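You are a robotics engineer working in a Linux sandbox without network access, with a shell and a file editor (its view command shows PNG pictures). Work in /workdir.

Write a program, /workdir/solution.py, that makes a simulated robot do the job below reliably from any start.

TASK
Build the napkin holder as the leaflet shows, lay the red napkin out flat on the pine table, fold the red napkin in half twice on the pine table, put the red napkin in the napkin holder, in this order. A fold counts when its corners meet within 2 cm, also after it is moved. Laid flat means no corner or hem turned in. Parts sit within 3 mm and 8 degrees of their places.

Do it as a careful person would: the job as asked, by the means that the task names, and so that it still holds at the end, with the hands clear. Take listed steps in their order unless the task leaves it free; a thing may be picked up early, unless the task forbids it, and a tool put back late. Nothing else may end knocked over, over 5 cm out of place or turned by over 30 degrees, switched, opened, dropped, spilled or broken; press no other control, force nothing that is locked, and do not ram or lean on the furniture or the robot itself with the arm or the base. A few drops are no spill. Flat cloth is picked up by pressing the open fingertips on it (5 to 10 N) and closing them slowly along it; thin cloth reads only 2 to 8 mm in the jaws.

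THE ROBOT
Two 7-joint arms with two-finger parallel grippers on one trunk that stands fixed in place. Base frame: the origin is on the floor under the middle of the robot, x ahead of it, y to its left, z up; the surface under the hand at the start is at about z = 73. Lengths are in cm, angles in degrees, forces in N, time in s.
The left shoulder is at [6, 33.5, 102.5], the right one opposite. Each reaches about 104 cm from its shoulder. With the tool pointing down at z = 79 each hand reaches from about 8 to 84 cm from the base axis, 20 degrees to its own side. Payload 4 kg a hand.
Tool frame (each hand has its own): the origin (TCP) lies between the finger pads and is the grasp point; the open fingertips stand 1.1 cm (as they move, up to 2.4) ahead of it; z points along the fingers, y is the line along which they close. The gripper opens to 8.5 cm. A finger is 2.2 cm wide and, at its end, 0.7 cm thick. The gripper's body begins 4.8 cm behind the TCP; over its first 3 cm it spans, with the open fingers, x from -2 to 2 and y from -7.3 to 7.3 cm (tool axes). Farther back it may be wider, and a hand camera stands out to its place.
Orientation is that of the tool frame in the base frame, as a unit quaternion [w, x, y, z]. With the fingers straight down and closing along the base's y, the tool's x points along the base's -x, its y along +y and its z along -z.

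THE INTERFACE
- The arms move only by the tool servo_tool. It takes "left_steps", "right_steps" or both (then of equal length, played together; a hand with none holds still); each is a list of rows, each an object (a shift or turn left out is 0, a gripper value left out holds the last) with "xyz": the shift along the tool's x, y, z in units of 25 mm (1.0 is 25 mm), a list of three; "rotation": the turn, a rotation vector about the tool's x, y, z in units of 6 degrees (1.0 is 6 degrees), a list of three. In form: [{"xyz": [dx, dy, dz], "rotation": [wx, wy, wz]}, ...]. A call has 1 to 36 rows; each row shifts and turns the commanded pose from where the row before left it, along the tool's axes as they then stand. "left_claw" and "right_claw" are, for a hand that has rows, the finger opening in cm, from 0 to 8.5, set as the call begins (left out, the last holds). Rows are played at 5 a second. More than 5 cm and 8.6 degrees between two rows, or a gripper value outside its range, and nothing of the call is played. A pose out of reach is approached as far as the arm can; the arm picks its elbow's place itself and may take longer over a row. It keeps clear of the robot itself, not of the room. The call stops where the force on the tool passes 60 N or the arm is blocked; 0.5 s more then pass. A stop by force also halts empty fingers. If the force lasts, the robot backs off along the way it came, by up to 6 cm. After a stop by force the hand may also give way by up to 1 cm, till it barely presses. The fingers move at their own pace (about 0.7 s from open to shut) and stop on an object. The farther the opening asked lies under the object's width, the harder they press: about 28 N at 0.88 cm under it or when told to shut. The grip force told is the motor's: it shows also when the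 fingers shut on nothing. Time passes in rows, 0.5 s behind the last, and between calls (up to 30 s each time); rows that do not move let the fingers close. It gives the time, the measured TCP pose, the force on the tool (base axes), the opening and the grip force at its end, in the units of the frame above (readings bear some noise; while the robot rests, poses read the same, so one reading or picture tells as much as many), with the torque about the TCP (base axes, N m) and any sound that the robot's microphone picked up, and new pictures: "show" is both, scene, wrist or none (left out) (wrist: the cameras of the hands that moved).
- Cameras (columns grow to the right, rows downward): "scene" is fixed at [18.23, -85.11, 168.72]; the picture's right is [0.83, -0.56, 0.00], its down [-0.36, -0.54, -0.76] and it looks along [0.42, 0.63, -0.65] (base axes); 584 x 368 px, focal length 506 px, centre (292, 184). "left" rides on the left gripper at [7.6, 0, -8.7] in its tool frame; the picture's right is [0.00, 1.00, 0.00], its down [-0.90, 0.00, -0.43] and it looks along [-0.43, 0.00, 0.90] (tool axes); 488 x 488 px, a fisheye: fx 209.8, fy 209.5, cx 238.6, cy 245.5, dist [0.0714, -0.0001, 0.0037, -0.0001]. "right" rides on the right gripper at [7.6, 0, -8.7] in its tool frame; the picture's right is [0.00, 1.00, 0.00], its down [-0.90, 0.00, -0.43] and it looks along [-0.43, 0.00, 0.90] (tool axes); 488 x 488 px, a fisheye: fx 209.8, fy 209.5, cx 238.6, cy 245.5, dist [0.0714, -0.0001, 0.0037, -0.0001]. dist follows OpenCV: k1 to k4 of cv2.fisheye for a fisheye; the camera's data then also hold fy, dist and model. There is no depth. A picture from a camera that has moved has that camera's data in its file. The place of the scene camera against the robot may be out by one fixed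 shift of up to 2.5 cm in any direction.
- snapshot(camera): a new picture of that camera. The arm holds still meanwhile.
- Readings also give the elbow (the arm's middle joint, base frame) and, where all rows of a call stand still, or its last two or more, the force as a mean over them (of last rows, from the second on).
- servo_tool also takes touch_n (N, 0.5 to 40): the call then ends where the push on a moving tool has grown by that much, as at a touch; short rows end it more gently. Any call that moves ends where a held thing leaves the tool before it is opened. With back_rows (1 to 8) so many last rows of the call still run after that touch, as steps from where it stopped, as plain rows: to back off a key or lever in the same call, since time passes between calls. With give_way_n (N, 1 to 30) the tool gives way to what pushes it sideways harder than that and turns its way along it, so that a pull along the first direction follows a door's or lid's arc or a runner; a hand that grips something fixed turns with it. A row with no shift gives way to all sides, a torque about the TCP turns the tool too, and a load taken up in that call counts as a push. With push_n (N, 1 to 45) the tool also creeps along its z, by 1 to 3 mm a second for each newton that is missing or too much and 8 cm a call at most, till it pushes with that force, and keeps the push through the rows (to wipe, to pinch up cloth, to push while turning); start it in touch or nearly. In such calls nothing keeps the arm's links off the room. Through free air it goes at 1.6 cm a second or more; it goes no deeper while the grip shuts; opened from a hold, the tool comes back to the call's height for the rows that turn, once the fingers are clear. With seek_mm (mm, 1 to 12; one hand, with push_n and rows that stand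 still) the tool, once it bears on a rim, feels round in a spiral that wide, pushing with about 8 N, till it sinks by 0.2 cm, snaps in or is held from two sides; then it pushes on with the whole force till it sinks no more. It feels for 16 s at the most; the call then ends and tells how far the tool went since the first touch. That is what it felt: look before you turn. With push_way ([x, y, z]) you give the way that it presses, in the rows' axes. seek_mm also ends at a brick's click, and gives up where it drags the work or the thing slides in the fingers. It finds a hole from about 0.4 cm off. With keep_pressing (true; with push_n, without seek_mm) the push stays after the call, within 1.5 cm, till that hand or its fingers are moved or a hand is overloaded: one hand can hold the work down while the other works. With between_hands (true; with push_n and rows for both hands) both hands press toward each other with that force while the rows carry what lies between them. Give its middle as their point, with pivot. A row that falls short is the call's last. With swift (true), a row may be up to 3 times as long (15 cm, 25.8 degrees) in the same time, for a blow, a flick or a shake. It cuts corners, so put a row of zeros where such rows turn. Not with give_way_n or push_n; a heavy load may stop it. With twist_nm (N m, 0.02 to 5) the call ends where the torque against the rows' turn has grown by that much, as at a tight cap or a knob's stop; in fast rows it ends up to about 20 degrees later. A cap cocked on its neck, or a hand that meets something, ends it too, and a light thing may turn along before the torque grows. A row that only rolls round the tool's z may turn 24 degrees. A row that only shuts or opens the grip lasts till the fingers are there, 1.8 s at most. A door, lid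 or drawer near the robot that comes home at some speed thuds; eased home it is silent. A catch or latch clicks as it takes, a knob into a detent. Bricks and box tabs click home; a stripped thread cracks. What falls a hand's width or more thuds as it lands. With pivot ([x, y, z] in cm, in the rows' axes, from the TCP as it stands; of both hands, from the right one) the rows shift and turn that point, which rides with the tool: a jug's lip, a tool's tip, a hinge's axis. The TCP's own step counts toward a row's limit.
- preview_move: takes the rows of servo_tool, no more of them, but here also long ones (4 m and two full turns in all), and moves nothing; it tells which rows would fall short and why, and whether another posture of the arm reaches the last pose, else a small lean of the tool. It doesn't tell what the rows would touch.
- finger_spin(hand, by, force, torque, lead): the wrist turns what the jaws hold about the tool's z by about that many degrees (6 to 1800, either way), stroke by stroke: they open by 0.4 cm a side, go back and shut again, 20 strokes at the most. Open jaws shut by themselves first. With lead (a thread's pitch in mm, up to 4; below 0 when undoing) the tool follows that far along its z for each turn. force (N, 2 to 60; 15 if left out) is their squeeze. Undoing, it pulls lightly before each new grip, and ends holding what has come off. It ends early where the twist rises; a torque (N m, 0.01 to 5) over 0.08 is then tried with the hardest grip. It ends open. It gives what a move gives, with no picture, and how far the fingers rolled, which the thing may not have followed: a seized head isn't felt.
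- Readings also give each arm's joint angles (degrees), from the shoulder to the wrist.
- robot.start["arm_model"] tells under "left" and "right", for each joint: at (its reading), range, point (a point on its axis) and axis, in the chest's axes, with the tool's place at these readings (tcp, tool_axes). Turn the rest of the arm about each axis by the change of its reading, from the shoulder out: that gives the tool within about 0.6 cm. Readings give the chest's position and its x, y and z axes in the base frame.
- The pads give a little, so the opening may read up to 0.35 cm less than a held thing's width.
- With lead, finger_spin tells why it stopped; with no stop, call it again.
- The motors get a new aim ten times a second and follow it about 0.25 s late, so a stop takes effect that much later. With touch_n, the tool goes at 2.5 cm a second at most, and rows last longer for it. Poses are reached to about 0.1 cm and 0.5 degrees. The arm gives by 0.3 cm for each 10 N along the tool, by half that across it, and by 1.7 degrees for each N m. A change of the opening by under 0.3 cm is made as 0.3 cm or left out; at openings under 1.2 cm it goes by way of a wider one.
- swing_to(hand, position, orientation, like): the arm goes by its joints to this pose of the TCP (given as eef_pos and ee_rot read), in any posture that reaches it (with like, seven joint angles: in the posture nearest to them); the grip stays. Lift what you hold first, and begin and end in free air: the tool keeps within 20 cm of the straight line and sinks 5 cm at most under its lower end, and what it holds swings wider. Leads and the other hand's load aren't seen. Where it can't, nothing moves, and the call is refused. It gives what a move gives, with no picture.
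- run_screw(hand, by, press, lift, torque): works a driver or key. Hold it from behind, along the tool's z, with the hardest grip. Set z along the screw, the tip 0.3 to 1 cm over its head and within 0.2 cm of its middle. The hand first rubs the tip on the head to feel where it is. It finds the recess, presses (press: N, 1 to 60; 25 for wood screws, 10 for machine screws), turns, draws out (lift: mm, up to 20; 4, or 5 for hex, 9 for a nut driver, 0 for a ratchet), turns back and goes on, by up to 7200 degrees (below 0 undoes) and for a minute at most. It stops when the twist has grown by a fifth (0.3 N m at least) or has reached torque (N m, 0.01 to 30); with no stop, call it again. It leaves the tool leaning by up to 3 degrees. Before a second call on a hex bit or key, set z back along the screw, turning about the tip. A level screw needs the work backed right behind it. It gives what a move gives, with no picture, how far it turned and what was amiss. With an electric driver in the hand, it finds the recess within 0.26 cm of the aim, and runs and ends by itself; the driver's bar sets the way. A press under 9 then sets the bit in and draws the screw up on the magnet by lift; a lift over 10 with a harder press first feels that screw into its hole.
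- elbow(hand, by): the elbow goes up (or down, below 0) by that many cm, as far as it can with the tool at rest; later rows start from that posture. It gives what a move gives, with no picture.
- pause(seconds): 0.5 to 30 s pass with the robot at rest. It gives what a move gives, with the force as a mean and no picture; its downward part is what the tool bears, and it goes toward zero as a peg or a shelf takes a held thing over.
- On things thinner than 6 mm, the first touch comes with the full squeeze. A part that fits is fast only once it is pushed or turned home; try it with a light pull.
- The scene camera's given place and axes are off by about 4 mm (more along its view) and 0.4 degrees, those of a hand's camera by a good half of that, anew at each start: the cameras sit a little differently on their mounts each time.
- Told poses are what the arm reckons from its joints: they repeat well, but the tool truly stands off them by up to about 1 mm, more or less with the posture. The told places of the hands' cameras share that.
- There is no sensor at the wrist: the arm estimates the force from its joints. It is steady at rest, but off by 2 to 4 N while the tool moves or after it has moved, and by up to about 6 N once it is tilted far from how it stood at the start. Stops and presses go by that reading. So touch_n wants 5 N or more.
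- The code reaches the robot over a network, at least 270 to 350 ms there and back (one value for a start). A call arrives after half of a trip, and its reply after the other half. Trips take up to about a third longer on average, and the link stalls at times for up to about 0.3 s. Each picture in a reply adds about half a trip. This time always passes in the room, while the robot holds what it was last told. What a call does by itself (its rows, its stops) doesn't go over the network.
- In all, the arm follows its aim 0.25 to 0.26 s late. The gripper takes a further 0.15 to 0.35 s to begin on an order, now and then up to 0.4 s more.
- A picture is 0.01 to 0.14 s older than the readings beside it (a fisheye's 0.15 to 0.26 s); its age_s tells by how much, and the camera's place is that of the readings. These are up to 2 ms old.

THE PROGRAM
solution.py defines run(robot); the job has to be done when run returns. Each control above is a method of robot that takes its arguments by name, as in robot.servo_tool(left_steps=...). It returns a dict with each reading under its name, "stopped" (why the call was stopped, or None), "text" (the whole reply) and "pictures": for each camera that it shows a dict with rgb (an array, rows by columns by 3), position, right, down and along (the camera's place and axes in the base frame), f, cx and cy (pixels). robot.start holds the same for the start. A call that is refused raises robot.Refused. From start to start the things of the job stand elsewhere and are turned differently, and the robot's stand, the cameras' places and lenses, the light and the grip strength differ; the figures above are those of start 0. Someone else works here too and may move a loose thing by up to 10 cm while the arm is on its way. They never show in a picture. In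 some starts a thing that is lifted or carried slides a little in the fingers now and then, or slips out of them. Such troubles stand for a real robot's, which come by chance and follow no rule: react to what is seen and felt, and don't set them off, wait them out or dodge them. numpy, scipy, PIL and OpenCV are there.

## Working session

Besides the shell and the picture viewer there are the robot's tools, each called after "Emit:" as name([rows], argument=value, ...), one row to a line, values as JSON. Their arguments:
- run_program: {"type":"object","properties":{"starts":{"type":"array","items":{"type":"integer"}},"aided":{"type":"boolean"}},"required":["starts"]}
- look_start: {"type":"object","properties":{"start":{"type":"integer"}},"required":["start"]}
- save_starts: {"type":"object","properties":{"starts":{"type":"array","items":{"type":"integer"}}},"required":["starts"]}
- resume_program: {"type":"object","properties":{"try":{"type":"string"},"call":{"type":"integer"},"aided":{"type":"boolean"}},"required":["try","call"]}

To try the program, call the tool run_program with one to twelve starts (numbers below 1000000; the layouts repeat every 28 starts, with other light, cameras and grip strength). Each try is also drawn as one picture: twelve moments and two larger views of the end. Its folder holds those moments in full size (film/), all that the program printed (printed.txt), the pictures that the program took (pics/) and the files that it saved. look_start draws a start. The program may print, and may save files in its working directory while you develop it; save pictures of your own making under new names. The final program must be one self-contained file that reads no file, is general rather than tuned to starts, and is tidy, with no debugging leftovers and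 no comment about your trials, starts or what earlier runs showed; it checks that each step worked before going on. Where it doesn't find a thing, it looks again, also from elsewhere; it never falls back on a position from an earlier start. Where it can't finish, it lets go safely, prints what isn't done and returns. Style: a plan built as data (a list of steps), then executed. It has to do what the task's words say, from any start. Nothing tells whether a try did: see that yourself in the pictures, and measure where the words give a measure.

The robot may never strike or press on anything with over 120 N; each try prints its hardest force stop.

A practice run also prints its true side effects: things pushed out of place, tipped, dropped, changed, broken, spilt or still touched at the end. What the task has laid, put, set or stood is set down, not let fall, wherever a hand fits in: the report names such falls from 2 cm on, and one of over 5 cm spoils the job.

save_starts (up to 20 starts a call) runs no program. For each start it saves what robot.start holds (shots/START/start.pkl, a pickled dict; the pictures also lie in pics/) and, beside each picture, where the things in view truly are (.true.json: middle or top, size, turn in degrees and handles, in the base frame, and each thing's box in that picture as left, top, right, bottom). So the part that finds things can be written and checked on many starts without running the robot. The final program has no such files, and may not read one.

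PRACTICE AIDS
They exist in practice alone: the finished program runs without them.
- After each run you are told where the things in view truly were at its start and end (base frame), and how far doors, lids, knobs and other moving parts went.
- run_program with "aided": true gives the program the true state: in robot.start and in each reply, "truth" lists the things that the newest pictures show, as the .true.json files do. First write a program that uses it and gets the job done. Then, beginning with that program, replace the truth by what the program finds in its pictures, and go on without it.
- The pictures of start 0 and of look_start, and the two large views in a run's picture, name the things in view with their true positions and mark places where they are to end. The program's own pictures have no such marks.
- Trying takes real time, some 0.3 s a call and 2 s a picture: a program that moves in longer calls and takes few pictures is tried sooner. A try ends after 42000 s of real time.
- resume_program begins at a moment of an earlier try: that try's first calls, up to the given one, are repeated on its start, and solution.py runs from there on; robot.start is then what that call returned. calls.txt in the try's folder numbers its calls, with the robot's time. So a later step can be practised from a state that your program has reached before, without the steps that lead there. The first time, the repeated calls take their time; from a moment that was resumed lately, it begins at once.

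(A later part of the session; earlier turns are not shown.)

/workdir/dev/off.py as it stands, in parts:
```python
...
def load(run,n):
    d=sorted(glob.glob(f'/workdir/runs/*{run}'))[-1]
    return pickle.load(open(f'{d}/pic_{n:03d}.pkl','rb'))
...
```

```bash
cd /workdir && sed -n 72,108p src/i_cloth.py; cat dev/dv.py dev/off.py dev/res.py dev/rows.sh dev/lg.sh; cat solution.py
```

```text
        tip = self.table.point(u, v, TABLE_Z + height) + toward(yaw + (90 if hand == "left" else -90)) * self.width / 2
        return swayed(hand, tip, turn(UP, yaw) @ self.attitudes[hand], yaw)

    def go(self, *stages, **options):
        way = []
        for stage in np.array(stages, float):
            count = int(max(abs(stage[3] - self.stage[3]) / 15, norm(stage[:3] - self.stage[:3]) / 10)) + 1
            way, self.stage = way + list(np.linspace(self.stage, stage, count + 1)[1:]), stage
        stopped = self.rig.follow({hand: [self.pose(hand, *stage) for stage in way] for hand in HANDS}, **options)
        if stopped: dbg('STOP', stopped[:60], self.stage)
        return stopped

    def lift(self, height, **options):
        return self.go((*self.stage[:2], height, self.stage[3]), **options)

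    def stretch(self, width):
        """Draws the hands apart to that width, or till the cloth is taut."""
        if width > self.width:
            self.width = width
            if self.go(self.stage, step=0.3, touch_n=5):
                self.width = norm(np.subtract(*self.tips())) - 0.8


class Hands:
    """Pinching, pressing and dragging cloth on the table beside the holder."""

    def __init__(self, rig, builder):
        self.rig, self.builder = rig, builder

    @cached_property
    def table(self):
        frame = self.builder.frame
        for place in ((-26, 35), (-20, 28), (-32, 40)):
            if table := table_frame(self.view_from(frame.point(*place)), frame):
                return table
        raise Trouble("the table's edge isn't to be seen")

# development helpers: loads the sources, logs every call to log.txt
import glob, time, pickle
for _f in sorted(glob.glob('/workdir/src/*.py')): exec(compile(open(_f).read(),_f,'exec'))
class Spy:
    def __init__(s,robot):
        s._r=robot; s.start=robot.start; s.Refused=robot.Refused; s.truth=robot.start.get('truth'); s.n=0; s.t0=time.time(); s.f=open('log.txt','w')
        for c in HANDS:
            if c not in s.start['pictures']: s.start['pictures'][c]=s.snapshot(camera=c)['pictures'][c]
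    def say(s,*a): print(*a,file=s.f,flush=True)
    def things(s,name): return [t for t in s.truth or [] if name in t['name']]
    def nap(s): return s.things('red napkin')[0]
    def corners(s): return np.array(s.nap()['own_corners'])
    def __getattr__(s,name):
        def f(**kw):
            r=getattr(s._r,name)(**kw); s.n+=1
            if r.get('truth'):
                names={t['name'] for t in r['truth']}
                s.truth=r['truth']+[t for t in s.truth or [] if t['name'] not in names]
            hs=[h for h in HANDS if h+'_steps' in kw or kw.get('hand')==h]
            o={k:(len(v) if k.endswith('steps') else np.round(v,2).tolist() if not isinstance(v,(str,bool)) else v) for k,v in kw.items()}
            if 'left_eef_pos' in r: s.reading=r
            if 'clock' in r:
                s.say(s.n,name[:5],o,'t',r['clock'],'real',round(time.time()-s.t0),(r['stopped'] or '')[:90],*[f"| {h[0]} {r[h+'_eef_pos']} w {r[h+'_width']} g {r[h+'_grip_force']} F {r[h+'_contact_force']} j {np.round(r[h+'_joint angles']).astype(int).tolist()}" for h in hs],*['## '+l[:200] for l in r['text'].split('\n') if not l.startswith(('clock','left_','right_','chest','left joints allow','right joints allow','stopped in row'))])
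            else: s.say(s.n,name,o,r['text'][:200])
            if r['pictures']:
                s.last=r['pictures']
                for c,p in r['pictures'].items():
                    if c!='scene' and 'left_eef_pos' in r:
                        w,x,y,z=r[c+'_ee_rot']; p['tool']=(np.array(r[c+'_eef_pos']),Rotation.from_quat([x,y,z,w]).as_matrix()); p['opening']=r[c+'_width']
                pickle.dump((r['pictures'],r.get('truth')),open(f'pic_{s.n:03d}.pkl','wb'))
            return r
        return f
def shot(spy,cam='scene',tag=''):
    r=spy.snapshot(camera=cam)
    if spy.things('red napkin'):
        c=spy.corners(); d=lambda a,b:round(norm(c[a]-c[b]),1)
        print(spy.n,tag,c.tolist(),spy.nap()['lies_open'],'top',spy.nap()['top_z'],'sides',d(0,1),d(1,2),d(2,3),d(3,0),'diag',d(0,2),d(1,3))
    return r['pictures'][cam]
SPY=None
def dbg(*a):
    if SPY: SPY.say('   >>',*a)
def top(v,mid,half=24,cell=0.1,z=73.1):
    return np.clip(v.sample(v.rgb,Grid(mid,half,cell).points(z)),0,255).astype(np.uint8)[::-1,::-1,::-1].copy()
def _P(xy): return tuple(int(round(x)) for x in (LAST['n']-LAST['g'].cells(xy))[::-1])
LAST={}
def draw(sp,v,half=24,mid=None,truth=None,tag=''):
    mid=sp.middle if mid is None else mid
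    g=Grid(mid,half,0.125); im=top(v,mid,half,0.125); LAST.update(g=g,n=g.shape[0]-1,im=im); P=_P
    for c in sp.points:
        col=(0,255,0) if c.plain>0.4 else (255,200,0)
        if c.plain>0.08: cv2.putText(im,f'{c.plain:.2f}',P(c.point(-2,-2)),0,0.45,col,1)
    for k,c in enumerate(truth if truth is not None else []): cv2.circle(im,P(c),2,(255,0,0),-1); cv2.putText(im,str(k),P(c),0,0.45,(255,255,255),1)
    a,b=sp.shortfall(); cv2.putText(im,f'{tag} {sp.area/SIDE**2:.2f} s{norm(a-b):.1f}',(4,16),0,0.55,(255,255,255),2)
    return im
def dbg_look(sp,v):
    if not SPY or sp.area<30: return
    np.save('mount.npy',v.mount)
    t=SPY.things('red napkin'); c=SPY.corners() if t else None
    im=draw(sp,v,truth=c,tag=f"{SPY.n} {t[0]['lies_open'] if t else ''}"); LAST['f']=f'top_{SPY.n:03d}.png'; cv2.imwrite(LAST['f'],im)
    if t:
        d=lambda a,b:round(norm(c[a]-c[b]),1)
        dbg('look',SPY.n,t[0]['lies_open'],'top',t[0]['top_z'],'err',corner_errors(c),'box',np.round(sp.lengths,1),np.round(sp.dents,1),'short',round(norm(np.subtract(*sp.shortfall())),1))
def dbg_pair(pair):
    if not SPY: return
    for h in pair: cv2.line(LAST['im'],_P(h.point-1.75*h.closing),_P(h.point+1.75*h.closing),(0,255,255),2)
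    cv2.imwrite(LAST['f'],LAST['im'])
def dev_builder(rig,spy,built=False):
    b=Builder(rig); rig.call('snapshot',camera='scene'); h=[t for t in spy.truth if t['name']=='napkin holder' and 'centre' in t][0]
    b.holder=b.frame=Holder(np.array(h['centre'][:2]),h['yaw']+90)
    if not built: rig.follow({'right':[PARK['right']]}); b.find_holder('left')
    b.filled=[*SLOTS,*HOLES]; globals()['FRAME']=b.frame
    return b
def dbg_scene(tag):
    if not SPY or not SPY.truth: return
    SPY.snapshot(camera='scene'); r=SPY.reading; c=SPY.corners(); o=[]
    for h in HANDS:
        w,x,y,z=r[h+'_ee_rot']; R=Rotation.from_quat([x,y,z,w]).as_matrix(); l=(c-r[h+'_eef_pos'])@R-(0,0,2.45); k=np.linalg.norm(l,axis=1).argmin(); o+=[int(k),np.round(l[k],1).tolist()]
    dbg(tag,SPY.n,*o,'z',c[:,2].tolist())
def corner_errors(c):
    """each corner's distance from the square that the best three (or two) fit"""
    best=None
    for k in range(4):
        w=unit((c[(k+1)%4]-c[k])[:2]); m=(c[k]+c[(k+1)%4])[:2]/2; n=across(w); n=n*np.sign((c.mean(0)[:2]-m)@n)
        q=np.roll([m-w*SIDE/2,m+w*SIDE/2,m+w*SIDE/2+n*SIDE,m-w*SIDE/2+n*SIDE],k,0); e=np.linalg.norm(np.c_[q,[73.1]*4]-c,axis=1)
        if best is None or e.sum()<best.sum(): best=e
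    return np.round(best,1).tolist()
def fold_state():
    c=SPY.corners(); l=np.c_[FRAME.local(c),c[:,2]-73]; D=np.linalg.norm(c[:,None]-c,axis=-1); f=lambda a:' '.join(f'{x:.1f}' for x in a)
    if D.max()<15: m=l.mean(0)*(1,1,0); return f'max {D.max():.1f} at {f(m[:2])} : '+' | '.join(f(x) for x in l-m)
    ps=((0,1),(3,2)) if D[0,1]<D[0,3] else ((0,3),(1,2))
    return ' | '.join(f'{a}-{b} {f(l[a]-l[b])}' for a,b in ps)
def dbg_fold(tag,snap=True):
    if not SPY or not SPY.truth: return
    if snap: SPY.snapshot(camera='scene')
    dbg(tag,SPY.n,fold_state(),'top',SPY.nap()['top_z'])
# offline helpers
exec(open('/workdir/dev/dv.py').read())
import sys; sys.path.insert(0,'/workdir')
from montage import montage
def load(run,n):
    d=sorted(glob.glob(f'/workdir/runs/*{run}'))[-1]
    return pickle.load(open(f'{d}/pic_{n:03d}.pkl','rb'))
def named(t,name): return [x for x in t if name in x['name'] and 'centre' in x and 'leaflet' not in x['name']]
def bgr(a): return np.clip(a,0,255).astype(np.uint8)[...,::-1].copy()
STARTS=[2,5,6,7,8,13,16,20,22,25,26,27]

CAM=np.array([[0,1,0],[-0.903,0,-0.43],[-0.43,0,0.903]]).T
def mkview(pic,opening=8.5,mount=np.zeros(6)):
    told=np.column_stack([pic[k] for k in ("right","down","along")]); R=told@CAM.T
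    return View(pic,pic.get('tool',(np.array(pic['position'])-R@[7.6,0,-8.7],R)),pic.get('opening',opening),mount)
def centre(p): return p.points([0,0,2.1 if p.shape is FENCE else 3.2])
def cmp(p,t):
    ts=named(t,p.shape.name); b=min(ts,key=lambda x:norm(centre(p)-x['centre']))
    dy=wrap(heading(p.axes[:,0])-b['yaw'],180) if p.shape is FENCE else 0
    return f"{np.round(centre(p)-b['centre'],1).tolist()} y{dy:.0f} t{p.tilt:.0f}/{b['tilt']} m{p.match:.2f}"
def overlay(v,parts):
    im=cv2.resize(bgr(v.rgb),None,fx=2,fy=2)
    for p in parts:
        s=cv2.resize(silhouette(v,p,np.zeros(2,int),np.array([488,488])),None,fx=2,fy=2)
        cs,_=cv2.findContours((s>0.5).astype(np.uint8),cv2.RETR_LIST,cv2.CHAIN_APPROX_NONE); cv2.drawContours(im,cs,-1,(255,0,255),1)
    return im
# head for resumed tests: true holder, stored mount
exec(open('/workdir/dev/off.py').read())
import os,json,random
START=int(os.getcwd().split('start')[-1].split('_')[0]); random.seed(START)
def resumed(robot,src):
    global SPY,FRAME
    SPY=spy=Spy(robot); rig=Rig(spy); b=Builder(rig); T=[]
    for f in glob.glob(f'/workdir/shots/{START%28}/**/*.true.json',recursive=True):
        j=json.load(open(f)); T+=j if isinstance(j,list) else j.get('things',[])
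    h=[x for x in T if x['name']=='napkin holder' and 'centre' in x][0]
    FRAME=b.holder=b.frame=Holder(np.array(h['centre'][:2]),h['yaw']+90); b.filled=[*SLOTS,*HOLES]
    rig.mounts['left']=np.load(f'/workdir/runs/{src}_start{START}/mount.npy')
    s=Folder(rig,b); s.table=b.frame; spy.snapshot(camera='left')
    return spy,rig,b,s
#!/bin/bash
# rows.sh RUNPREFIX [scale] [max cols] [skip]: one row of top pictures a start
rm -f /workdir/v/a.png; python - "$@" <<'P'
import sys,glob,cv2,numpy as np
sys.path.insert(0,'/workdir'); from montage import montage
pre=sys.argv[1] if sys.argv[1]!='last' else sorted(glob.glob('/workdir/runs/*'))[-1].split('/')[-1][:3]
sc=float(sys.argv[2]) if len(sys.argv)>2 else 1; mx=int(sys.argv[3]) if len(sys.argv)>3 else 8; skip=int(sys.argv[4]) if len(sys.argv)>4 else 0
rows=[]
for run in sorted(glob.glob(f'/workdir/runs/{pre}*')):
    fs=sorted(glob.glob(run+'/top_*.png')); fs=fs[skip:skip+mx] if skip>=0 else fs[-mx:]
    r=[cv2.resize(cv2.imread(f),None,fx=sc,fy=sc,interpolation=cv2.INTER_AREA) for f in fs]
    if r: cv2.putText(r[0],run.split('start')[-1],(4,r[0].shape[0]-6),0,0.6,(0,255,255),2); rows.append(r)
n=max(map(len,rows)); cv2.imwrite('/workdir/v/a.png',montage([im for r in rows for im in r+[np.zeros_like(r[0])]*(n-len(r))],n)); print(pre)
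P
#!/bin/bash
# lg.sh RUN [from] [to]: compact log
d=$(ls -d /workdir/runs/*$1 | tail -1)
sed -e 's/ j \[[^]]*\]//g' -e "s/'//g" -e 's/ real [0-9]*//' -e 's/_steps//g' -e 's/servo //' -e 's/push_way: \[[^]]*\],\? \?//' $d/log.txt | grep -v snapshot | awk -v a=${2:-0} -v b=${3:-9999} '{ if ($1+0>0) n=$1; if (n>=a && n<=b) print }' | cut -c1-${W:-190}
exec(open('/workdir/dev/res.py').read())
def run(robot):
    spy,rig,b,s=resumed(robot,'035'); h='left'
    def st():
        spy.snapshot(camera='left'); c=spy.corners(); return np.array([norm(c[0]-c[1]),norm(c[2]-c[3])])
    T=[(4.5,12,1.0,0),(4.5,25,1.0,0),(4.5,7,1.0,0),(4.5,12,1.0,1),(4.5,12,2.6,0),(4.5,12,0.0,0),(5.5,12,1.0,0),(3.8,12,1.0,0),(4.5,25,2.6,0),(4.5,40,1.0,0)]; random.shuffle(T)
    for op,F,ins,slow in T:
        c=spy.corners()[:,:2]; w=unit(c[0]+c[3]-c[1]-c[2]); n=-across(w); a=st()
        R=attitude(heading(n)); p=touching((c[2]+c[3])/2-ins*n,R,op)
        s.hover(h,p,R,op); s.press(h,p,R,F)
        for o in ([3.8,3.1,2.4,1.8,1.2] if slow else []): rig.stay([h],1,claw=o,push_n=F)
        rig.stay([h],4,claw=0,push_n=F); w0=rig.opening(h); g=st()
        rig.shift(h,4*UP,step=1); w1=rig.opening(h); l=st(); top=spy.nap()['top_z']-(rig.place(h)[2]-2.45)
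        rig.shift(h,-3.7*UP,step=1); rig.stay([h],4,push_n=F); rig.stay([h],4,claw=op+1.5,push_n=F); s.rise([h],5); e=st()
        dbg('RES',op,F,ins,slow,'w',w0,w1,'start',np.round(a,1),'gath',np.round(a-g,1),'lift',np.round(a-l,1),'apex',round(top,1),'end',fold_state())
```

```bash
cd /workdir && cat src/g_build.py; cat dev/sol_build.py
```

```text
# ---------------------------------------------------------------- building the holder

PARK = {"left": (np.array([45.0, 45.0, 102.0]), attitude(10, 10, 10)),
        "right": (np.array([48.0, -35.0, 100.0]), attitude(0, 10, 0))}
LEAFLET_FOOT = 16.3
TABLE_FRONT = -40.5
CARRY_FOOT = 83.0
PLAIN_MATCH = 0.62


def sheet(frame, xs, ys, height):
    """Points, a centimetre apart, on a surface given in a holder's axes."""
    x, y = (values.ravel() for values in np.meshgrid(np.arange(xs[0], xs[1] + 1), np.arange(ys[0], ys[1] + 1)))
    return np.c_[x, y, height(x) + 0 * x] @ turn(UP, frame.yaw).T + at(frame.middle, 0)


class Builder:
    """Finds the base and the loose parts with the right hand's camera and sets the parts in their sockets."""
    hand = "right"

    def __init__(self, rig):
        self.rig = rig
        self.holder = self.frame = self.lost_at = None
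        self.loose, self.filled, self.mistaken = [], [], []

    def goal(self, socket, holder=None):
        shape, holder = FENCE if socket in SLOTS else TREE, holder or self.holder
        yaw = holder.yaw + (90 if socket == "back" else 0)
        return Part(shape, holder.socket(socket) - SOCKET_DEPTH * UP, turn(UP, yaw))

    def seated(self, holder=None):
        return [self.goal(socket, holder) for socket in self.filled]

    def others(self, part=None):
        return [other for other in self.loose if other is not part] + self.seated()

    def on_holder(self, part, margin=0.0):
        return np.abs(self.holder.local(part.middle)).max() < HOLDER_HALF + margin

    # ---- looking

    def refit(self, views, holder, held=(), **options):
        """The base's refined place and how well it fits, leaving out what parts hide of it."""
        parts = [*self.loose, *self.seated(holder), *held]
        return fit_holder([hide(view, parts) if parts else view for view in views], holder, self.filled, **options)

    def find_holder(self, hand=hand):
        """Finds the base; the first time with each hand, opposite views of it also correct that camera's mount."""
        calibrate, side = not self.rig.mounts[hand].any(), 1 if hand == "left" else -1
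        for spot in ((63, 12 * side - 4), (63, -8 * side - 4), (50, 26 * side - 4), (75, -10), (45, -5)):
            first = self.rig.look_down(hand, at(spot, 107))
            holder, share = self.refit([first], search_holder(first, spot, 26, self.filled))
            if share < 0.35:
                continue
            out = bearing(hand, holder.middle)
            stands = ((0, 5, 90), (-2, -4, -90)) if calibrate else ((-10, 4, 0),)
            views = [self.rig.look_down(hand, holder.point(x, y * side, 100), out + yaw * side) for x, y, yaw in stands]
            holder, share = self.refit([first, *views], holder, calibrate=calibrate)
            dbg('find holder', round(share, 2), np.round(first.mount, 2), np.round(holder.middle, 2))
            if share > 0.45:
                self.rig.mounts[hand] = first.mount
                self.holder, self.frame = holder, self.frame or holder
                return
        raise Trouble("the holder's base isn't to be seen")

    def socket_is_there(self, socket, grip, spin):
        """Refines the base's place from a look at the socket, past the part that is held just above the base."""
        goal = self.goal(socket).spun(spin)
        p, R = grip.tool(goal)
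        way = [(self.rig.place(self.hand) + 1.2 * UP, R)]
        way += [(p - 3.2 * toward(split_attitude(R)[0]) + 2 * UP, R)] if goal.shape is TREE else []
        self.rig.follow({self.hand: way}, step=1.2)
        view = self.rig.view(self.hand)
        judged = [socket] if goal.shape is TREE else EDGE_NAMES
        holder, share = self.refit([view], self.holder, [grip.part(goal.shape, *view.tool)], judged=judged)
        dbg('holder', np.round(np.r_[holder.middle - self.holder.middle, holder.yaw - self.holder.yaw], 2), round(share, 2))
        if share > 0.45:
            self.holder = holder
        return share > 0.45

    def table_only(self, view):
        pixels = np.stack(np.indices(view.clear.shape)[::-1], -1)
        spots = self.frame.local(view.on_level(pixels, TABLE_Z))
        view.clear[(spots[..., 0] > LEAFLET_FOOT) & (np.abs(spots[..., 1] + 9) < 24) | (spots[..., 0] < TABLE_FRONT)] = 0
        return view

    def survey(self, shape):
        """Looks for all loose parts, from other and other places till one of this shape is plainly among them."""
        grid = Grid(self.frame.point(-10, -18), 40, 0.4)
        spots = self.frame.local(grid.points(0))
        allowed = (spots[..., 0] > TABLE_FRONT) & (spots[..., 0] < LEAFLET_FOOT + 1)
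        rounds = [((6, -20), (-4, -34), (-16, -16)), ((-12, -6), (4, 4), (-18, 10)),
                  ((-26, -22), (-26, -42), (-8, -50)), ((8, -34), (8, -48), (-6, -26))]
        if self.lost_at is not None:
            rounds.insert(0, self.frame.local(self.lost_at) + ((2, -8), (-12, -4), (-3, 8)))
        self.lost_at, best = None, (0.0, [])
        for places in rounds:
            views = [self.rig.look_down(self.hand, self.frame.point(*place, 102), claw=WIDE) for place in places]
            self.loose = []
            holder, share = self.refit(views, search_holder(views[0], self.holder.middle, 12, self.filled))
            self.holder = holder if share > 0.5 else self.holder
            views = [self.table_only(view) for view in views]
            for kind, sockets in ((TREE, HOLES), (FENCE, SLOTS)):
                wanted = len(set(sockets) - set(self.filled))
                parts = find_parts(views, kind, grid, allowed, self.others()) if wanted else []
                self.loose += [part for part in parts
                               if all(norm(part.middle - spot) > 2 for spot in self.mistaken)][:wanted]
            dbg('survey', *[cmp(part, SPY.truth) for part in self.loose] if SPY.truth else [round(part.match, 2) for part in self.loose])
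            match = max((part.match for part in self.loose if part.shape is shape), default=0.0)
            best = max(best, (match, self.loose), key=lambda found: found[0])
            if match > PLAIN_MATCH:
                break
        self.loose = best[1]
        if not self.loose:
            raise Trouble(f"no loose {shape.name} is to be seen")

    def two_views(self, p, R):
        """Pictures from beside and from behind a tool pose, where the hand then stays."""
        behind = p - 8 * R[:, 2] - 2 * R[:, 0]
        behind[2] = max(behind[2], 85.5)
        beside = min((behind + 9 * side * R[:, 1] for side in (-1, 1)), key=lambda q: stretch(self.hand, q, R))
        views = []
        for spot in (at(beside, behind[2]), behind):
            self.rig.travel(self.hand, spot, R, height=86.0, claw=WIDE)
            views.append(self.table_only(self.rig.view(self.hand)))
        return views

    def stands_in(self, views, socket):
        """Whether the pictures show a part upright in the socket."""
        goal = self.goal(socket)
        others = [other for other in self.others() if norm(other.foot - goal.foot) > 1]
        level = fit_part(views, goal, others, LEVEL_WAYS, (2.0, 1.0))
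        free = fit_part(views, level, others, blurs=(2.0, 1.0))
        dbg('stands', socket, np.round(level.foot - goal.foot, 2), round(level.match, 2), round(free.tilt), round(free.match, 2))
        tipped = free.tilt > 9 and free.match > level.match + goal.shape.doubt
        return norm(level.foot - goal.foot) < 0.7 and level.match > (0.3 if goal.shape is FENCE else 0.6) and not tipped

    # ---- choosing how to hold a part

    def obstacles(self, part=None):
        """Points on the other parts, the base, the board under it and the leaflet behind it."""
        return np.concatenate([other.points(other.shape.corners) for other in self.others(part)] + [
            sheet(self.holder, (-13, 13), (-13, 13), lambda x: HOLDER_TOP),
            sheet(self.frame, (-15, 15), (-31, 14), lambda x: SUPPORTS[1]),
            sheet(self.frame, (17, 35), (-31, 13), lambda x: TABLE_Z + 1.37 * (x - LEAFLET_FOOT))])

    def best_pick(self, part, grip, opening, obstacles, spins=(0,), most_tilt=0, hand=hand):
        """The easiest of the ways to have the hand on a part with this grip, or None if none is in reach."""
        obstacles = obstacles[np.linalg.norm(obstacles - part.middle, axis=1) < 25]
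        picks = []
        for spin in spins:
            for tilt in sorted(range(-most_tilt, most_tilt + 1), key=abs):
                pick = Pick(part, grip, opening, spin, tilt)
                p, R = pick.tool(part)
                if reachable(hand, p + 2 * UP, R):
                    room = min(gripper_gaps((obstacles - p - lift * UP) @ R, gripper_boxes(opening)).min(initial=9)
                               for lift in (0, 1.5, 3))
                    roll = abs(wrap(split_attitude(R)[0] - bearing(hand, p)))
                    pick.cost = abs(tilt) / 2 + roll / 90 + 30 * max(0.15 - room, 0) - min(room, 1.5)
                    picks.append(pick)
                    break
        return cheapest(picks)

    def plan_fit(self, parts, socket):
        """How to take one of these upright parts, and how the hand then stands at the socket."""
        goal, plans = self.goal(socket), []
        spins, may_tilt = ((0, 180), 1) if goal.shape is FENCE else (range(0, 360, 15), 0)
        for lean in (0, 10, 20, 30, 40):
            grip = upright_grip(goal.shape, lean)
            end = self.best_pick(goal, grip, grip.width + 1.2, self.obstacles(), spins, 12 * may_tilt)
            for part, more in itertools.product(parts if end else (), (2.4, 1.4)):
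                pick = self.best_pick(part, grip, grip.width + more, self.obstacles(part), spins, 24 * may_tilt)
                if pick:
                    plans.append((pick.cost + 2 * end.cost + (lean / 20) ** 2 / 2 - more / 2, pick, end))
        if not plans:
            raise Trouble(f"no {goal.shape.name} can be brought to the {socket} socket")
        return min(plans, key=lambda plan: plan[0])[1:]

    # ---- handling

    def take(self, pick):
        """Looks closely, grips the part and lifts it. Gives the grip, or None if the part isn't in the hand."""
        rig, hand, expected = self.rig, self.hand, pick.part
        views = self.two_views(*pick.tool(expected))
        supports = (HOLDER_TOP - SOCKET_DEPTH, HOLDER_TOP) if self.on_holder(expected, 0.5) else SUPPORTS[:2]
        part = like(settle(views, expected, self.others(expected), supports), expected)
        dbg('close', cmp(part, SPY.truth) if SPY.truth else part.match)
        self.loose.remove(expected)
        if part.match < 0.55:
            self.mistaken.append(expected.middle)
            self.loose = []
            return None
        if norm(part.middle - expected.middle) > 1.5 or norm(rotation_vector(part.axes @ expected.axes.T)) > 20:
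            self.loose.append(part)
            return None
        p, R = pick.tool(part)
        rig.move(hand, drawn_in(hand, p + 3.6 * UP, R), R, claw=pick.opening, step=1.5)
        rig.follow({hand: [(p + 2 * UP, R), (p, R)]}, step=0.6, touch_n=8)
        if norm(rig.place(hand) - p) < 0.4:
            rig.stay([hand], 5, claw=0)
        if pick.grip.holds(rig.opening(hand)):
            here, now = rig.pose(hand)
            grip = Grip(pick.grip.point + (here - p) @ now * (1, 0, 1) @ pick.grip.axes.T, pick.grip.axes,
                        rig.opening(hand))
            rig.follow({hand: [(here + 2 * UP, now), (drawn_in(hand, here + 6 * UP, now), now)]}, step=2)
            if grip.holds(rig.opening(hand)):
                return grip
        self.lose(hand, pick.opening)
        return None

    def lose(self, hand, opening):
        """Opens a hand that has lost its part, and has the parts looked for from there."""
        self.loose, self.lost_at = [], self.rig.place(hand)
        self.let_go(hand, opening)

    def let_go(self, hand, opening):
        self.rig.stay([hand], 4, claw=min(opening, WIDE))
        p, R = self.rig.pose(hand)
        clear = p - 2.5 * R[:, 2] + UP
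        self.rig.follow({hand: [(drawn_in(hand, clear, R), R), (drawn_in(hand, clear + 4 * UP, R), R)]}, step=2)

    def bring_down(self, hand, grip, p, R, high=True):
        """Carries the held part to a pose till it bears on something; tells whether it is still held."""
        if high:
            self.rig.travel(hand, p + 4.5 * UP, R, height=p[2] + CARRY_FOOT - HOLDER_TOP)
        else:
            self.rig.travel(hand, p + 1.5 * UP, R, height=p[2] + 1.5)
        if grip.holds(self.rig.opening(hand)):
            self.rig.follow({hand: [(p + 0.9 * UP, R), (p + 0.45 * UP, R), (p + 0.1 * UP, R)]}, step=0.6, touch_n=8)
        return grip.holds(self.rig.opening(hand))

    def level(self, grip, socket, spin, high):
        """Presses the held part flat on the base beside its socket, which undoes any slide in the fingers."""
        rig, hand, goal = self.rig, self.hand, self.goal(socket)
        inward = unit(self.holder.point(0, 0, goal.foot[2]) - goal.foot) * (6.0 if goal.shape is FENCE else 3.6)
        p, R = grip.tool(goal.spun(spin).moved(inward + SOCKET_DEPTH * UP))
        if not self.bring_down(hand, grip, p, R, high):
            return None
        rig.stay([hand], 4, push_n=12, push_way=(-UP @ R).tolist())
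        rise = rig.place(hand)[2] - p[2]
        dbg('level rise', round(rise, 2))
        if not grip.holds(rig.opening(hand)):
            return None
        return Grip(grip.point + UP * np.clip(rise, -0.6, 1.2), grip.axes, grip.width)

    def insert(self, grip, socket, end):
        """Sets the held part into its socket and lets go; tells whether it went all the way down."""
        rig, hand, high = self.rig, self.hand, True
        for offset in (0.0, 0.0, 0.3, -0.3):
            width, grip = grip.width, self.level(grip, socket, end.spin, high)
            if grip is None:
                self.lose(hand, width + 1.2)
                return False
            high = not self.socket_is_there(socket, grip, end.spin)
            if high:
                self.find_holder()
                continue
            goal = self.goal(socket).spun(end.spin)
            goal = goal.moved(offset * goal.axes[:, 0])
            ways = [edge_first(goal, grip, side, abs(end.tilt)) for side in (-1, 1)]
            way = min(ways, key=lambda way: stretch(hand, *way[0]))
            rig.follow({hand: [(way[0][0] + 0.7 * UP, way[0][1]), way[0]]}, step=1.5)
            stopped = rig.follow({hand: way[1:]}, step=0.4, swivel=4, touch_n=15)
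            if not stopped:
                rig.stay([hand], 3, push_n=8, push_way=(-UP @ way[-1][1]).tolist())
            dbg('inserted', np.round(rig.place(hand) - way[-1][0], 2), stopped)
            home = not stopped and abs(rig.place(hand)[2] - way[-1][0][2]) < 0.25
            if home or not grip.holds(rig.opening(hand)):
                (self.let_go if home else self.lose)(hand, width + 1.2)
                return home
            rig.shift(hand, 1.5 * UP, step=0.5)
        self.set_down(hand, grip, end.part.shape)
        return False

    def set_down(self, hand, grip, shape, poses=None):
        """Puts the held part on the base's free middle, upright unless other poses are given."""
        spots = [self.holder.point(x, y) for x, y in ((0, 0), (-4, 4), (-4, -4), (-8, 0))]
        poses = poses or [Part(shape, spot, np.eye(3)) for spot in spots]
        spins = range(0, 360, 15) if poses[0].tilt < 45 else (0,)
        pick = cheapest(self.best_pick(pose, grip, grip.width + 1.5, self.obstacles(), spins, hand=hand) for pose in poses)
        if pick is None:
            raise Trouble(f"there is no place in reach to set the {shape.name} down")
        p, R = pick.tool(pick.part)
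        if self.bring_down(hand, grip, p, R):
            self.rig.stay([hand], 4, push_n=8, push_way=(-UP @ R).tolist())
            self.loose.append(replace(pick.part.spun(pick.spin), match=1.0))
            self.let_go(hand, grip.width + 2.5)
        else:
            self.lose(hand, grip.width + 2.5)

    def stand_tree(self, part):
        """Takes a lying tree from its tip's side and stands it up, or first lays it so that this can be done."""
        def pick_of(tree, lean, facing=0):
            return self.best_pick(tree, lying_tree_grip(tree, lean, facing), 5.6, self.obstacles(part))

        pick = cheapest(pick_of(part, lean) for lean in (0, -20, -35) if part.tilt + lean < 72)
        directly = pick is not None and pick.cost < 3
        if not directly:
            pick = cheapest(pick_of(part, lean, facing) for lean in (-15, 0, 15, 30) for facing in (0, 180))
        if pick is None:
            raise Trouble("a lying tree is out of reach")
        dbg('stand tree', directly, pick.cost)
        grip = self.take(pick)
        if grip is not None:
            laid = [resting(TREE, 104, yaw, self.holder.point(-5, 0), HOLDER_TOP) for yaw in range(0, 360, 15)]
            laid = [like(tree, part.moved(0, UP * heading(tree.axes[:, 2]) - UP * heading(part.axes[:, 2])))
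                    for tree in laid if (again := pick_of(tree, -35)) and again.cost < 1]
            self.set_down(self.hand, grip, TREE, None if directly else laid)

    def stand_fence(self, part):
        """Lifts a lying fence by its edges and hands it to the other hand, which stands it up."""
        rig, giver, taker = self.rig, self.hand, OTHER[self.hand]
        picks = []
        for end, facing, lean, opening in itertools.product((1, -1), (1, -1), (0, 10, -10, 20, -20), (6.0, 5.2)):
            pick = self.best_pick(part, lying_fence_grip(part, end, facing, lean), opening, self.obstacles(part))
            if pick and self.meeting(pick.grip):
                pick.cost += abs(lean) / 10 + self.meeting(pick.grip)[0] - opening / 2
                picks.append(pick)
        if not picks:
            raise Trouble("a lying fence is out of reach")
        grip = self.take(cheapest(picks))
        if grip is None:
            return
        _, fence, second = self.meeting(grip) or self.meeting(cheapest(picks).grip)
        p, R = second.tool(fence)
        rig.travel(giver, *grip.tool(fence), height=90)
        fence = grip.part(FENCE, *rig.pose(giver))
        p, R = second.tool(fence)
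        rig.travel(taker, p - 8 * R[:, 2], R, height=96, claw=3.0)
        stopped = rig.move(taker, p, R, step=0.6, touch_n=8)
        if not stopped and grip.holds(rig.opening(giver)):
            rig.stay([taker], 5, claw=0)
        if second.holds(rig.opening(taker)):
            rig.stay([giver], 4, claw=6.5)
            here, now = rig.pose(giver)
            rig.follow({giver: [(here - 8 * now[:, 2], now), PARK[giver]]})
            self.set_down(taker, second, FENCE)
            rig.travel(taker, *PARK[taker], height=92)
            return
        self.let_go(taker, 3.0)
        rig.travel(taker, *PARK[taker], height=96)
        self.set_down(giver, grip, FENCE, [resting(FENCE, tilt, yaw, self.holder.middle, HOLDER_TOP)
                                           for tilt in (97 * np.sign(-grip.axes[1, 2]),) for yaw in range(0, 360, 15)])

    def meeting(self, grip):
        """The cost and the fence's pose at which the hands can best meet on it, and the second hand's grip."""
        first = upright_grip(FENCE, 30, along=-1.6)
        spin = turn(UP, 0 if grip.point[0] > 0 else 180)
        second = Grip(spin @ first.point, spin @ first.axes, first.width)
        meetings = []
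        for yaw, roll in itertools.product(range(0, 360, 20), (-75, -60, -45, 45, 60, 75)):
            fence = Part(FENCE, self.holder.point(-6, 0, 88) * (1, 0.5, 1), turn(UP, yaw) @ turn((1, 0, 0), roll))
            tools = {self.hand: grip.tool(fence), OTHER[self.hand]: second.tool(fence)}
            apart = wrist_of(*tools["left"])[1] - wrist_of(*tools["right"])[1]
            if apart > 20 and all(reachable(hand, p, R, 68) and R[2, 2] < -0.2 and R[2, 0] > -0.4
                                  for hand, (p, R) in tools.items()):
                rolls = [abs(wrap(split_attitude(R)[0] - bearing(hand, p))) for hand, (p, R) in tools.items()]
                meetings.append((max(rolls) / 60 - apart / 20, fence, second))
        return min(meetings, key=lambda meeting: meeting[0], default=None)

    def fill(self, socket):
        """Sets a part in the socket, looking for the parts anew whenever something goes amiss."""
        shape = self.goal(socket).shape
        for _ in range(12):
            if not any(part.shape is shape for part in self.loose):
                self.survey(shape)
            parts = [part for part in self.loose if part.shape is shape]
            parts = [part for part in parts if part.match > PLAIN_MATCH] or parts
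            parts = [part for part in parts if self.on_holder(part)] or parts
            upright = [part for part in parts if part.tilt < 45]
            if not upright:
                (self.stand_fence if shape is FENCE else self.stand_tree)(parts[0])
                continue
            pick, end = self.plan_fit(upright, socket)
            dbg(socket, 'lean', round(norm(split_attitude(pick.grip.axes)[1])), round(pick.opening, 1), pick.spin, pick.tilt, end.spin, end.tilt)
            grip = self.take(pick)
            if grip is None:
                continue
            if self.insert(grip, socket, end):
                views = self.two_views(*grip.tool(self.goal(socket).spun(end.spin)))
                self.holder = self.refit(views, self.holder, [self.goal(socket)])[0]
                if self.stands_in(views, socket):
                    self.filled.append(socket)
                    self.mistaken = []
                    return
                self.loose, self.lost_at = [], self.holder.socket(socket)
        raise Trouble(f"no {shape.name} goes into the {socket} socket")


def cheapest(picks):
    return min(filter(None, picks), key=lambda pick: pick.cost, default=None)
exec(open('/workdir/dev/off.py').read())
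def run(robot):
    global SPY
    SPY=spy=Spy(robot); rig=Rig(spy); b=Builder(rig)
    rig.follow({'left':[PARK['left']],'right':[([55,-18,97],attitude(15,15,15))]})
    b.find_holder()
    try:
        for s in [*SLOTS,*HOLES]: b.fill(s)
    except Trouble as e: print(e)
    rig.look_down('right',b.holder.point(-8,0,105))
    if spy.truth:
        h=named(spy.truth,'napkin holder')[0]; H=Holder(np.array(h['centre'][:2]),h['yaw']+90)
        print('SEATED',sum(abs(t['foot_top_z'][0]-75)<0.15 and t['tilt']<3 for t in named(spy.truth,'fence')+named(spy.truth,'tree')))
```

```bash
cd /workdir && W=230 dev/lg.sh 035_start0 52 80; grep -h "F1\|F2\|held\|hang" runs/035_start*/log.txt | cut -c1-150 | head -30; python -c "import mujoco" 2>&1; python - <<'P'
import pickle,glob
f=sorted(glob.glob('runs/035_start0/pic_07*.pkl'))[0]
print([t for t in pickle.load(open(f,'rb'))[1] if 'red napkin' in t['name']])
P
```

```text
53 {left: 15, left_claw: 4.4} t 144.7  | l [60.23, 46.47, 79.3] w 4.45 g 0.0 F [-0.1, -0.2, -0.2]
54 {right: 14, right_claw: 4.4} t 148.6  | r [54.66, 18.41, 79.26] w 4.45 g 0.0 F [-0.2, 0.1, -1.6]
   >> lies 521 0.99
56 {left: 3} t 150.7  | l [60.15, 46.5, 75.9] w 4.45 g 0.1 F [1.1, -0.8, 0.8]
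57 {push_n: 7.0, left: 5} t 152.5  | l [60.24, 46.51, 75.27] w 4.47 g 1.0 F [0.4, 0.2, 4.7]
58 {right: 3} t 153.9  | r [54.71, 18.38, 75.95] w 4.45 g 0.0 F [-1.0, 0.5, -1.6]
59 {push_n: 7.0, right: 5} t 155.6  | r [54.78, 18.43, 75.29] w 4.47 g 1.2 F [-2.3, -1.4, 7.1]
60 {push_n: 7.0, left: 4, left_claw: 0.0} t 162.0  | l [60.33, 46.54, 75.52] w 0.28 g 4.1 F [0.6, 0.5, 6.9]
61 {push_n: 7.0, right: 4, right_claw: 0.0} t 168.4  | r [54.94, 18.53, 75.51] w 0.2 g 11.0 F [0.3, 1.7, 6.6]
62 {left: 2, right: 2} t 170.2  | l [60.12, 46.45, 76.07] w 0.2 g 28.1 F [0.7, -0.7, -1.3] | r [54.72, 18.44, 75.83] w 0.2 g 10.7 F [-0.4, -0.5, -1.9]
   >> pinched [0.2, 0.2]
63 {left: 16, right: 16} t 174.3  | l [60.15, 46.54, 94.49] w 0.2 g 28.1 F [1.6, -0.6, -0.9] | r [54.19, 18.32, 94.42] w 0.2 g 10.9 F [-0.6, 0.6, -1.7]
   >> hang 64 0-3 0.2 -0.1 0.3 | 1-2 1.1 0.3 0.2 top 93.3
65 {left: 11, right: 11} t 178.5  | l [74.25, 42.83, 94.48] w 0.2 g 27.6 F [0.2, -1.4, -1.3] | r [68.39, 14.64, 94.2] w 0.2 g 11.1 F [-1.6, 0.0, -1.7]
66 {left: 5, right: 5} t 180.3  | l [74.25, 42.83, 94.46] w 0.2 g 28.4 F [0.5, -1.5, -1.2] | r [68.39, 14.64, 94.19] w 0.2 g 11.3 F [-1.6, 0.1, -1.7]
67 {left: 26, right: 26} t 186.3  | l [52.96, 46.64, 76.29] w 0.2 g 27.3 F [2.0, -0.5, -0.2] | r [47.8, 18.68, 76.38] w 0.2 g 11.0 F [1.1, 0.3, -1.4]
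   >> held 68 0-3 0.2 0.0 0.0 | 1-2 0.5 0.4 0.0 top 75.2
69 {left: 4, left_claw: 3.5, right: 4, right_claw: 3.5} t 188.9  | l [53.0, 46.65, 76.29] w 3.48 g 0.0 F [2.0, -0.5, -0.6] | r [47.8, 18.68, 76.35] w 3.52 g 0.0 F [0.8, 0.5, -2.0]
70 {left: 4, right: 4} t 190.6  | l [53.06, 46.67, 84.32] w 3.48 g 0.1 F [0.9, -1.0, -2.4] | r [47.83, 18.67, 84.36] w 3.52 g 0.1 F [-0.9, 0.9, -2.2]
71 {right: 13} t 194.0  | r [46.43, -21.93, 97.96] w 3.52 g 0.1 F [-0.6, 1.3, -2.0]
72 {left: 13, left_claw: 8.5} t 197.5  | l [50.93, 32.63, 93.5] w 8.53 g 0.1 F [0.8, 0.0, -1.1]
   >> look 73 0.51 top 74.3 err [0.2, 0.2, 30.7, 31.0] box [15.2 31.1 15.4 30.9] [0.3 0.3 0.3 0.3] short 8.2
   >> F1 73 0-3 0.2 0.1 0.0 | 1-2 0.5 0.4 0.0 top 74.3
74 {left: 7, left_claw: 4.8} t 200.4  | l [61.94, 30.09, 79.27] w 4.85 g 0.1 F [0.3, -1.5, -0.2]
75 {right: 16, right_claw: 4.8} t 203.4  | r [47.96, 17.36, 89.98] w 4.8 g 0.0 F [-0.6, -0.7, -1.4] ## right hand out of reach, approached as far as the arm can: row 11 (row 11: the arm would meet the other arm; short by 2.8 cm an
76 {left: 4, right: 4} t 205.1  | l [61.94, 30.17, 87.31] w 4.85 g 0.2 F [0.8, -0.8, -1.1] | r [47.97, 17.28, 98.0] w 4.8 g 0.1 F [-0.2, 1.2, -1.4]
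77 {right: 10} t 208.1  | r [46.37, -21.88, 98.14] w 4.8 g 0.1 F [-1.6, 0.8, -3.2]
78 {left: 5, left_claw: 8.5} t 210.7  | l [50.29, 34.93, 100.42] w 8.53 g 0.1 F [2.2, -2.0, -1.0]
   >> look 79 0.51 top 74.3 err [0.2, 0.2, 30.7, 31.0] box [15.2 31.2 15.4 31.1] [0.3 0.3 0.4 0.2] short 8.1
80 {left: 8, left_claw: 4.8} t 214.5  | l [62.0, 30.21, 79.46] w 4.85 g 0.0 F [1.7, -1.1, -2.1]
32 servo {'left_steps': 5, 'right_steps': 5, 'touch_n': 5} t 90.2 real 353 stopped in row 4 (right hand): the force on the tool changed by as much as 
   >> STOP stopped in row 4 (right hand): the force on the tool changed [-16.  37.  33.   0.]
   >> hang 64 0-3 0.2 -0.1 0.3 | 1-2 1.1 0.3 0.2 top 93.3
   >> held 68 0-3 0.2 0.0 0.0 | 1-2 0.5 0.4 0.0 top 75.2
   >> F1 73 0-3 0.2 0.1 0.0 | 1-2 0.5 0.4 0.0 top 74.3
171 servo {'left_steps': 6, 'right_steps': 6, 'touch_n': 5} t 442.2 real 1917 stopped in row 4 (right hand): the force on the tool changed by as much 
   >> STOP stopped in row 4 (right hand): the force on the tool changed [-16.  37.  33.   0.]
   >> hang 226 0-1 -0.8 -0.5 2.8 | 3-2 -0.9 0.5 4.2 top 94.2
   >> held 230 0-1 -3.0 -0.8 0.0 | 3-2 -5.4 -0.0 0.0 top 76.2
   >> F1 235 0-1 -3.0 -0.9 0.0 | 3-2 -5.2 -0.1 0.0 top 75.5
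   >> hang 253 max 10.5 at -17.2 33.3 : -4.7 0.2 0.3 | 4.8 1.0 4.8 | 3.5 0.3 5.9 | -3.6 -1.5 4.9 top 93.6
   >> held 257 max 13.9 at -14.7 28.1 : 3.1 -6.7 0.1 | -1.6 6.3 0.5 | -1.3 4.8 0.1 | -0.3 -4.4 0.4 top 75.9
   >> F2 262 max 13.7 at -14.7 28.1 : 3.0 -6.7 0.1 | -1.4 6.3 0.5 | -1.3 4.8 0.2 | -0.3 -4.3 0.5 top 75.6
278 servo {'left_steps': 19, 'right_steps': 19, 'touch_n': 5} t 701.6 real 3161 stopped in row 5 (left hand): the force on the tool changed by as much
   >> STOP stopped in row 5 (left hand): the force on the tool changed  [-16.  37.  33.   0.]
   >> hang 64 0-3 1.2 0.3 0.6 | 1-2 0.6 0.7 -0.2 top 93.4
   >> held 68 0-3 0.1 0.3 0.9 | 1-2 1.0 0.7 0.0 top 75.3
   >> F1 74 0-3 0.1 0.3 0.9 | 1-2 0.9 0.7 0.0 top 74.3
   >> hang 92 max 4.5 at -15.1 34.7 : 0.7 2.0 6.3 | 1.1 -1.7 6.2 | -0.6 -1.9 4.4 | -1.2 1.6 4.5 top 93.8
   >> held 96 max 3.9 at -18.0 33.3 : -2.1 1.0 0.1 | 0.1 0.7 0.1 | 1.4 -0.7 0.2 | 0.6 -1.0 0.1 top 75.8
   >> F2 104 max 3.9 at -21.5 33.7 : -2.2 0.9 0.1 | 0.0 0.6 0.2 | 1.4 -0.7 0.2 | 0.7 -0.9 0.1 top 76.4
   >> hang 66 0-3 1.5 0.4 0.3 | 1-2 0.4 0.7 -0.2 top 93.3
   >> held 70 0-3 0.6 0.0 0.7 | 1-2 0.9 0.5 0.0 top 75.2
   >> F1 75 0-3 0.6 0.1 0.7 | 1-2 0.9 0.5 0.0 top 74.4
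123 servo {'left_steps': 18, 'right_steps': 18, 'touch_n': 5} t 313.7 real 1400 stopped in row 4 (right hand): the force on the tool changed by as muc
   >> STOP stopped in row 4 (right hand): the force on the tool changed [-16.  37.  33.   0.]
   >> hang 64 0-3 1.4 -0.3 0.3 | 1-2 0.7 0.6 -0.2 top 93.3
   >> held 68 0-3 0.4 -0.5 1.4 | 1-2 0.8 0.3 0.0 top 75.2
   >> F1 73 0-3 0.4 -0.5 1.4 | 1-2 0.8 0.4 0.0 top 74.5
111 servo {'left_steps': 16, 'right_steps': 16, 'touch_n': 5} t 295.8 real 1365 stopped in row 8 (right hand): the force on the tool changed by as muc
[{'name': 'red napkin', 'centre': [56.9, 31.5, 73.2], 'corners': [[52.1, 48.5, 74.0], [46.2, 17.6, 74.2], [61.4, 14.7, 73.1], [67.2, 45.7, 73.1]], 'top_z': 74.3, 'own_corners': [[67.2, 45.7, 73.1], [61.4, 14.7, 73.1], [60.8, 14.4, 73.1], [67.0, 45.6, 73.1]], 'lies_open': 0.51}]
```

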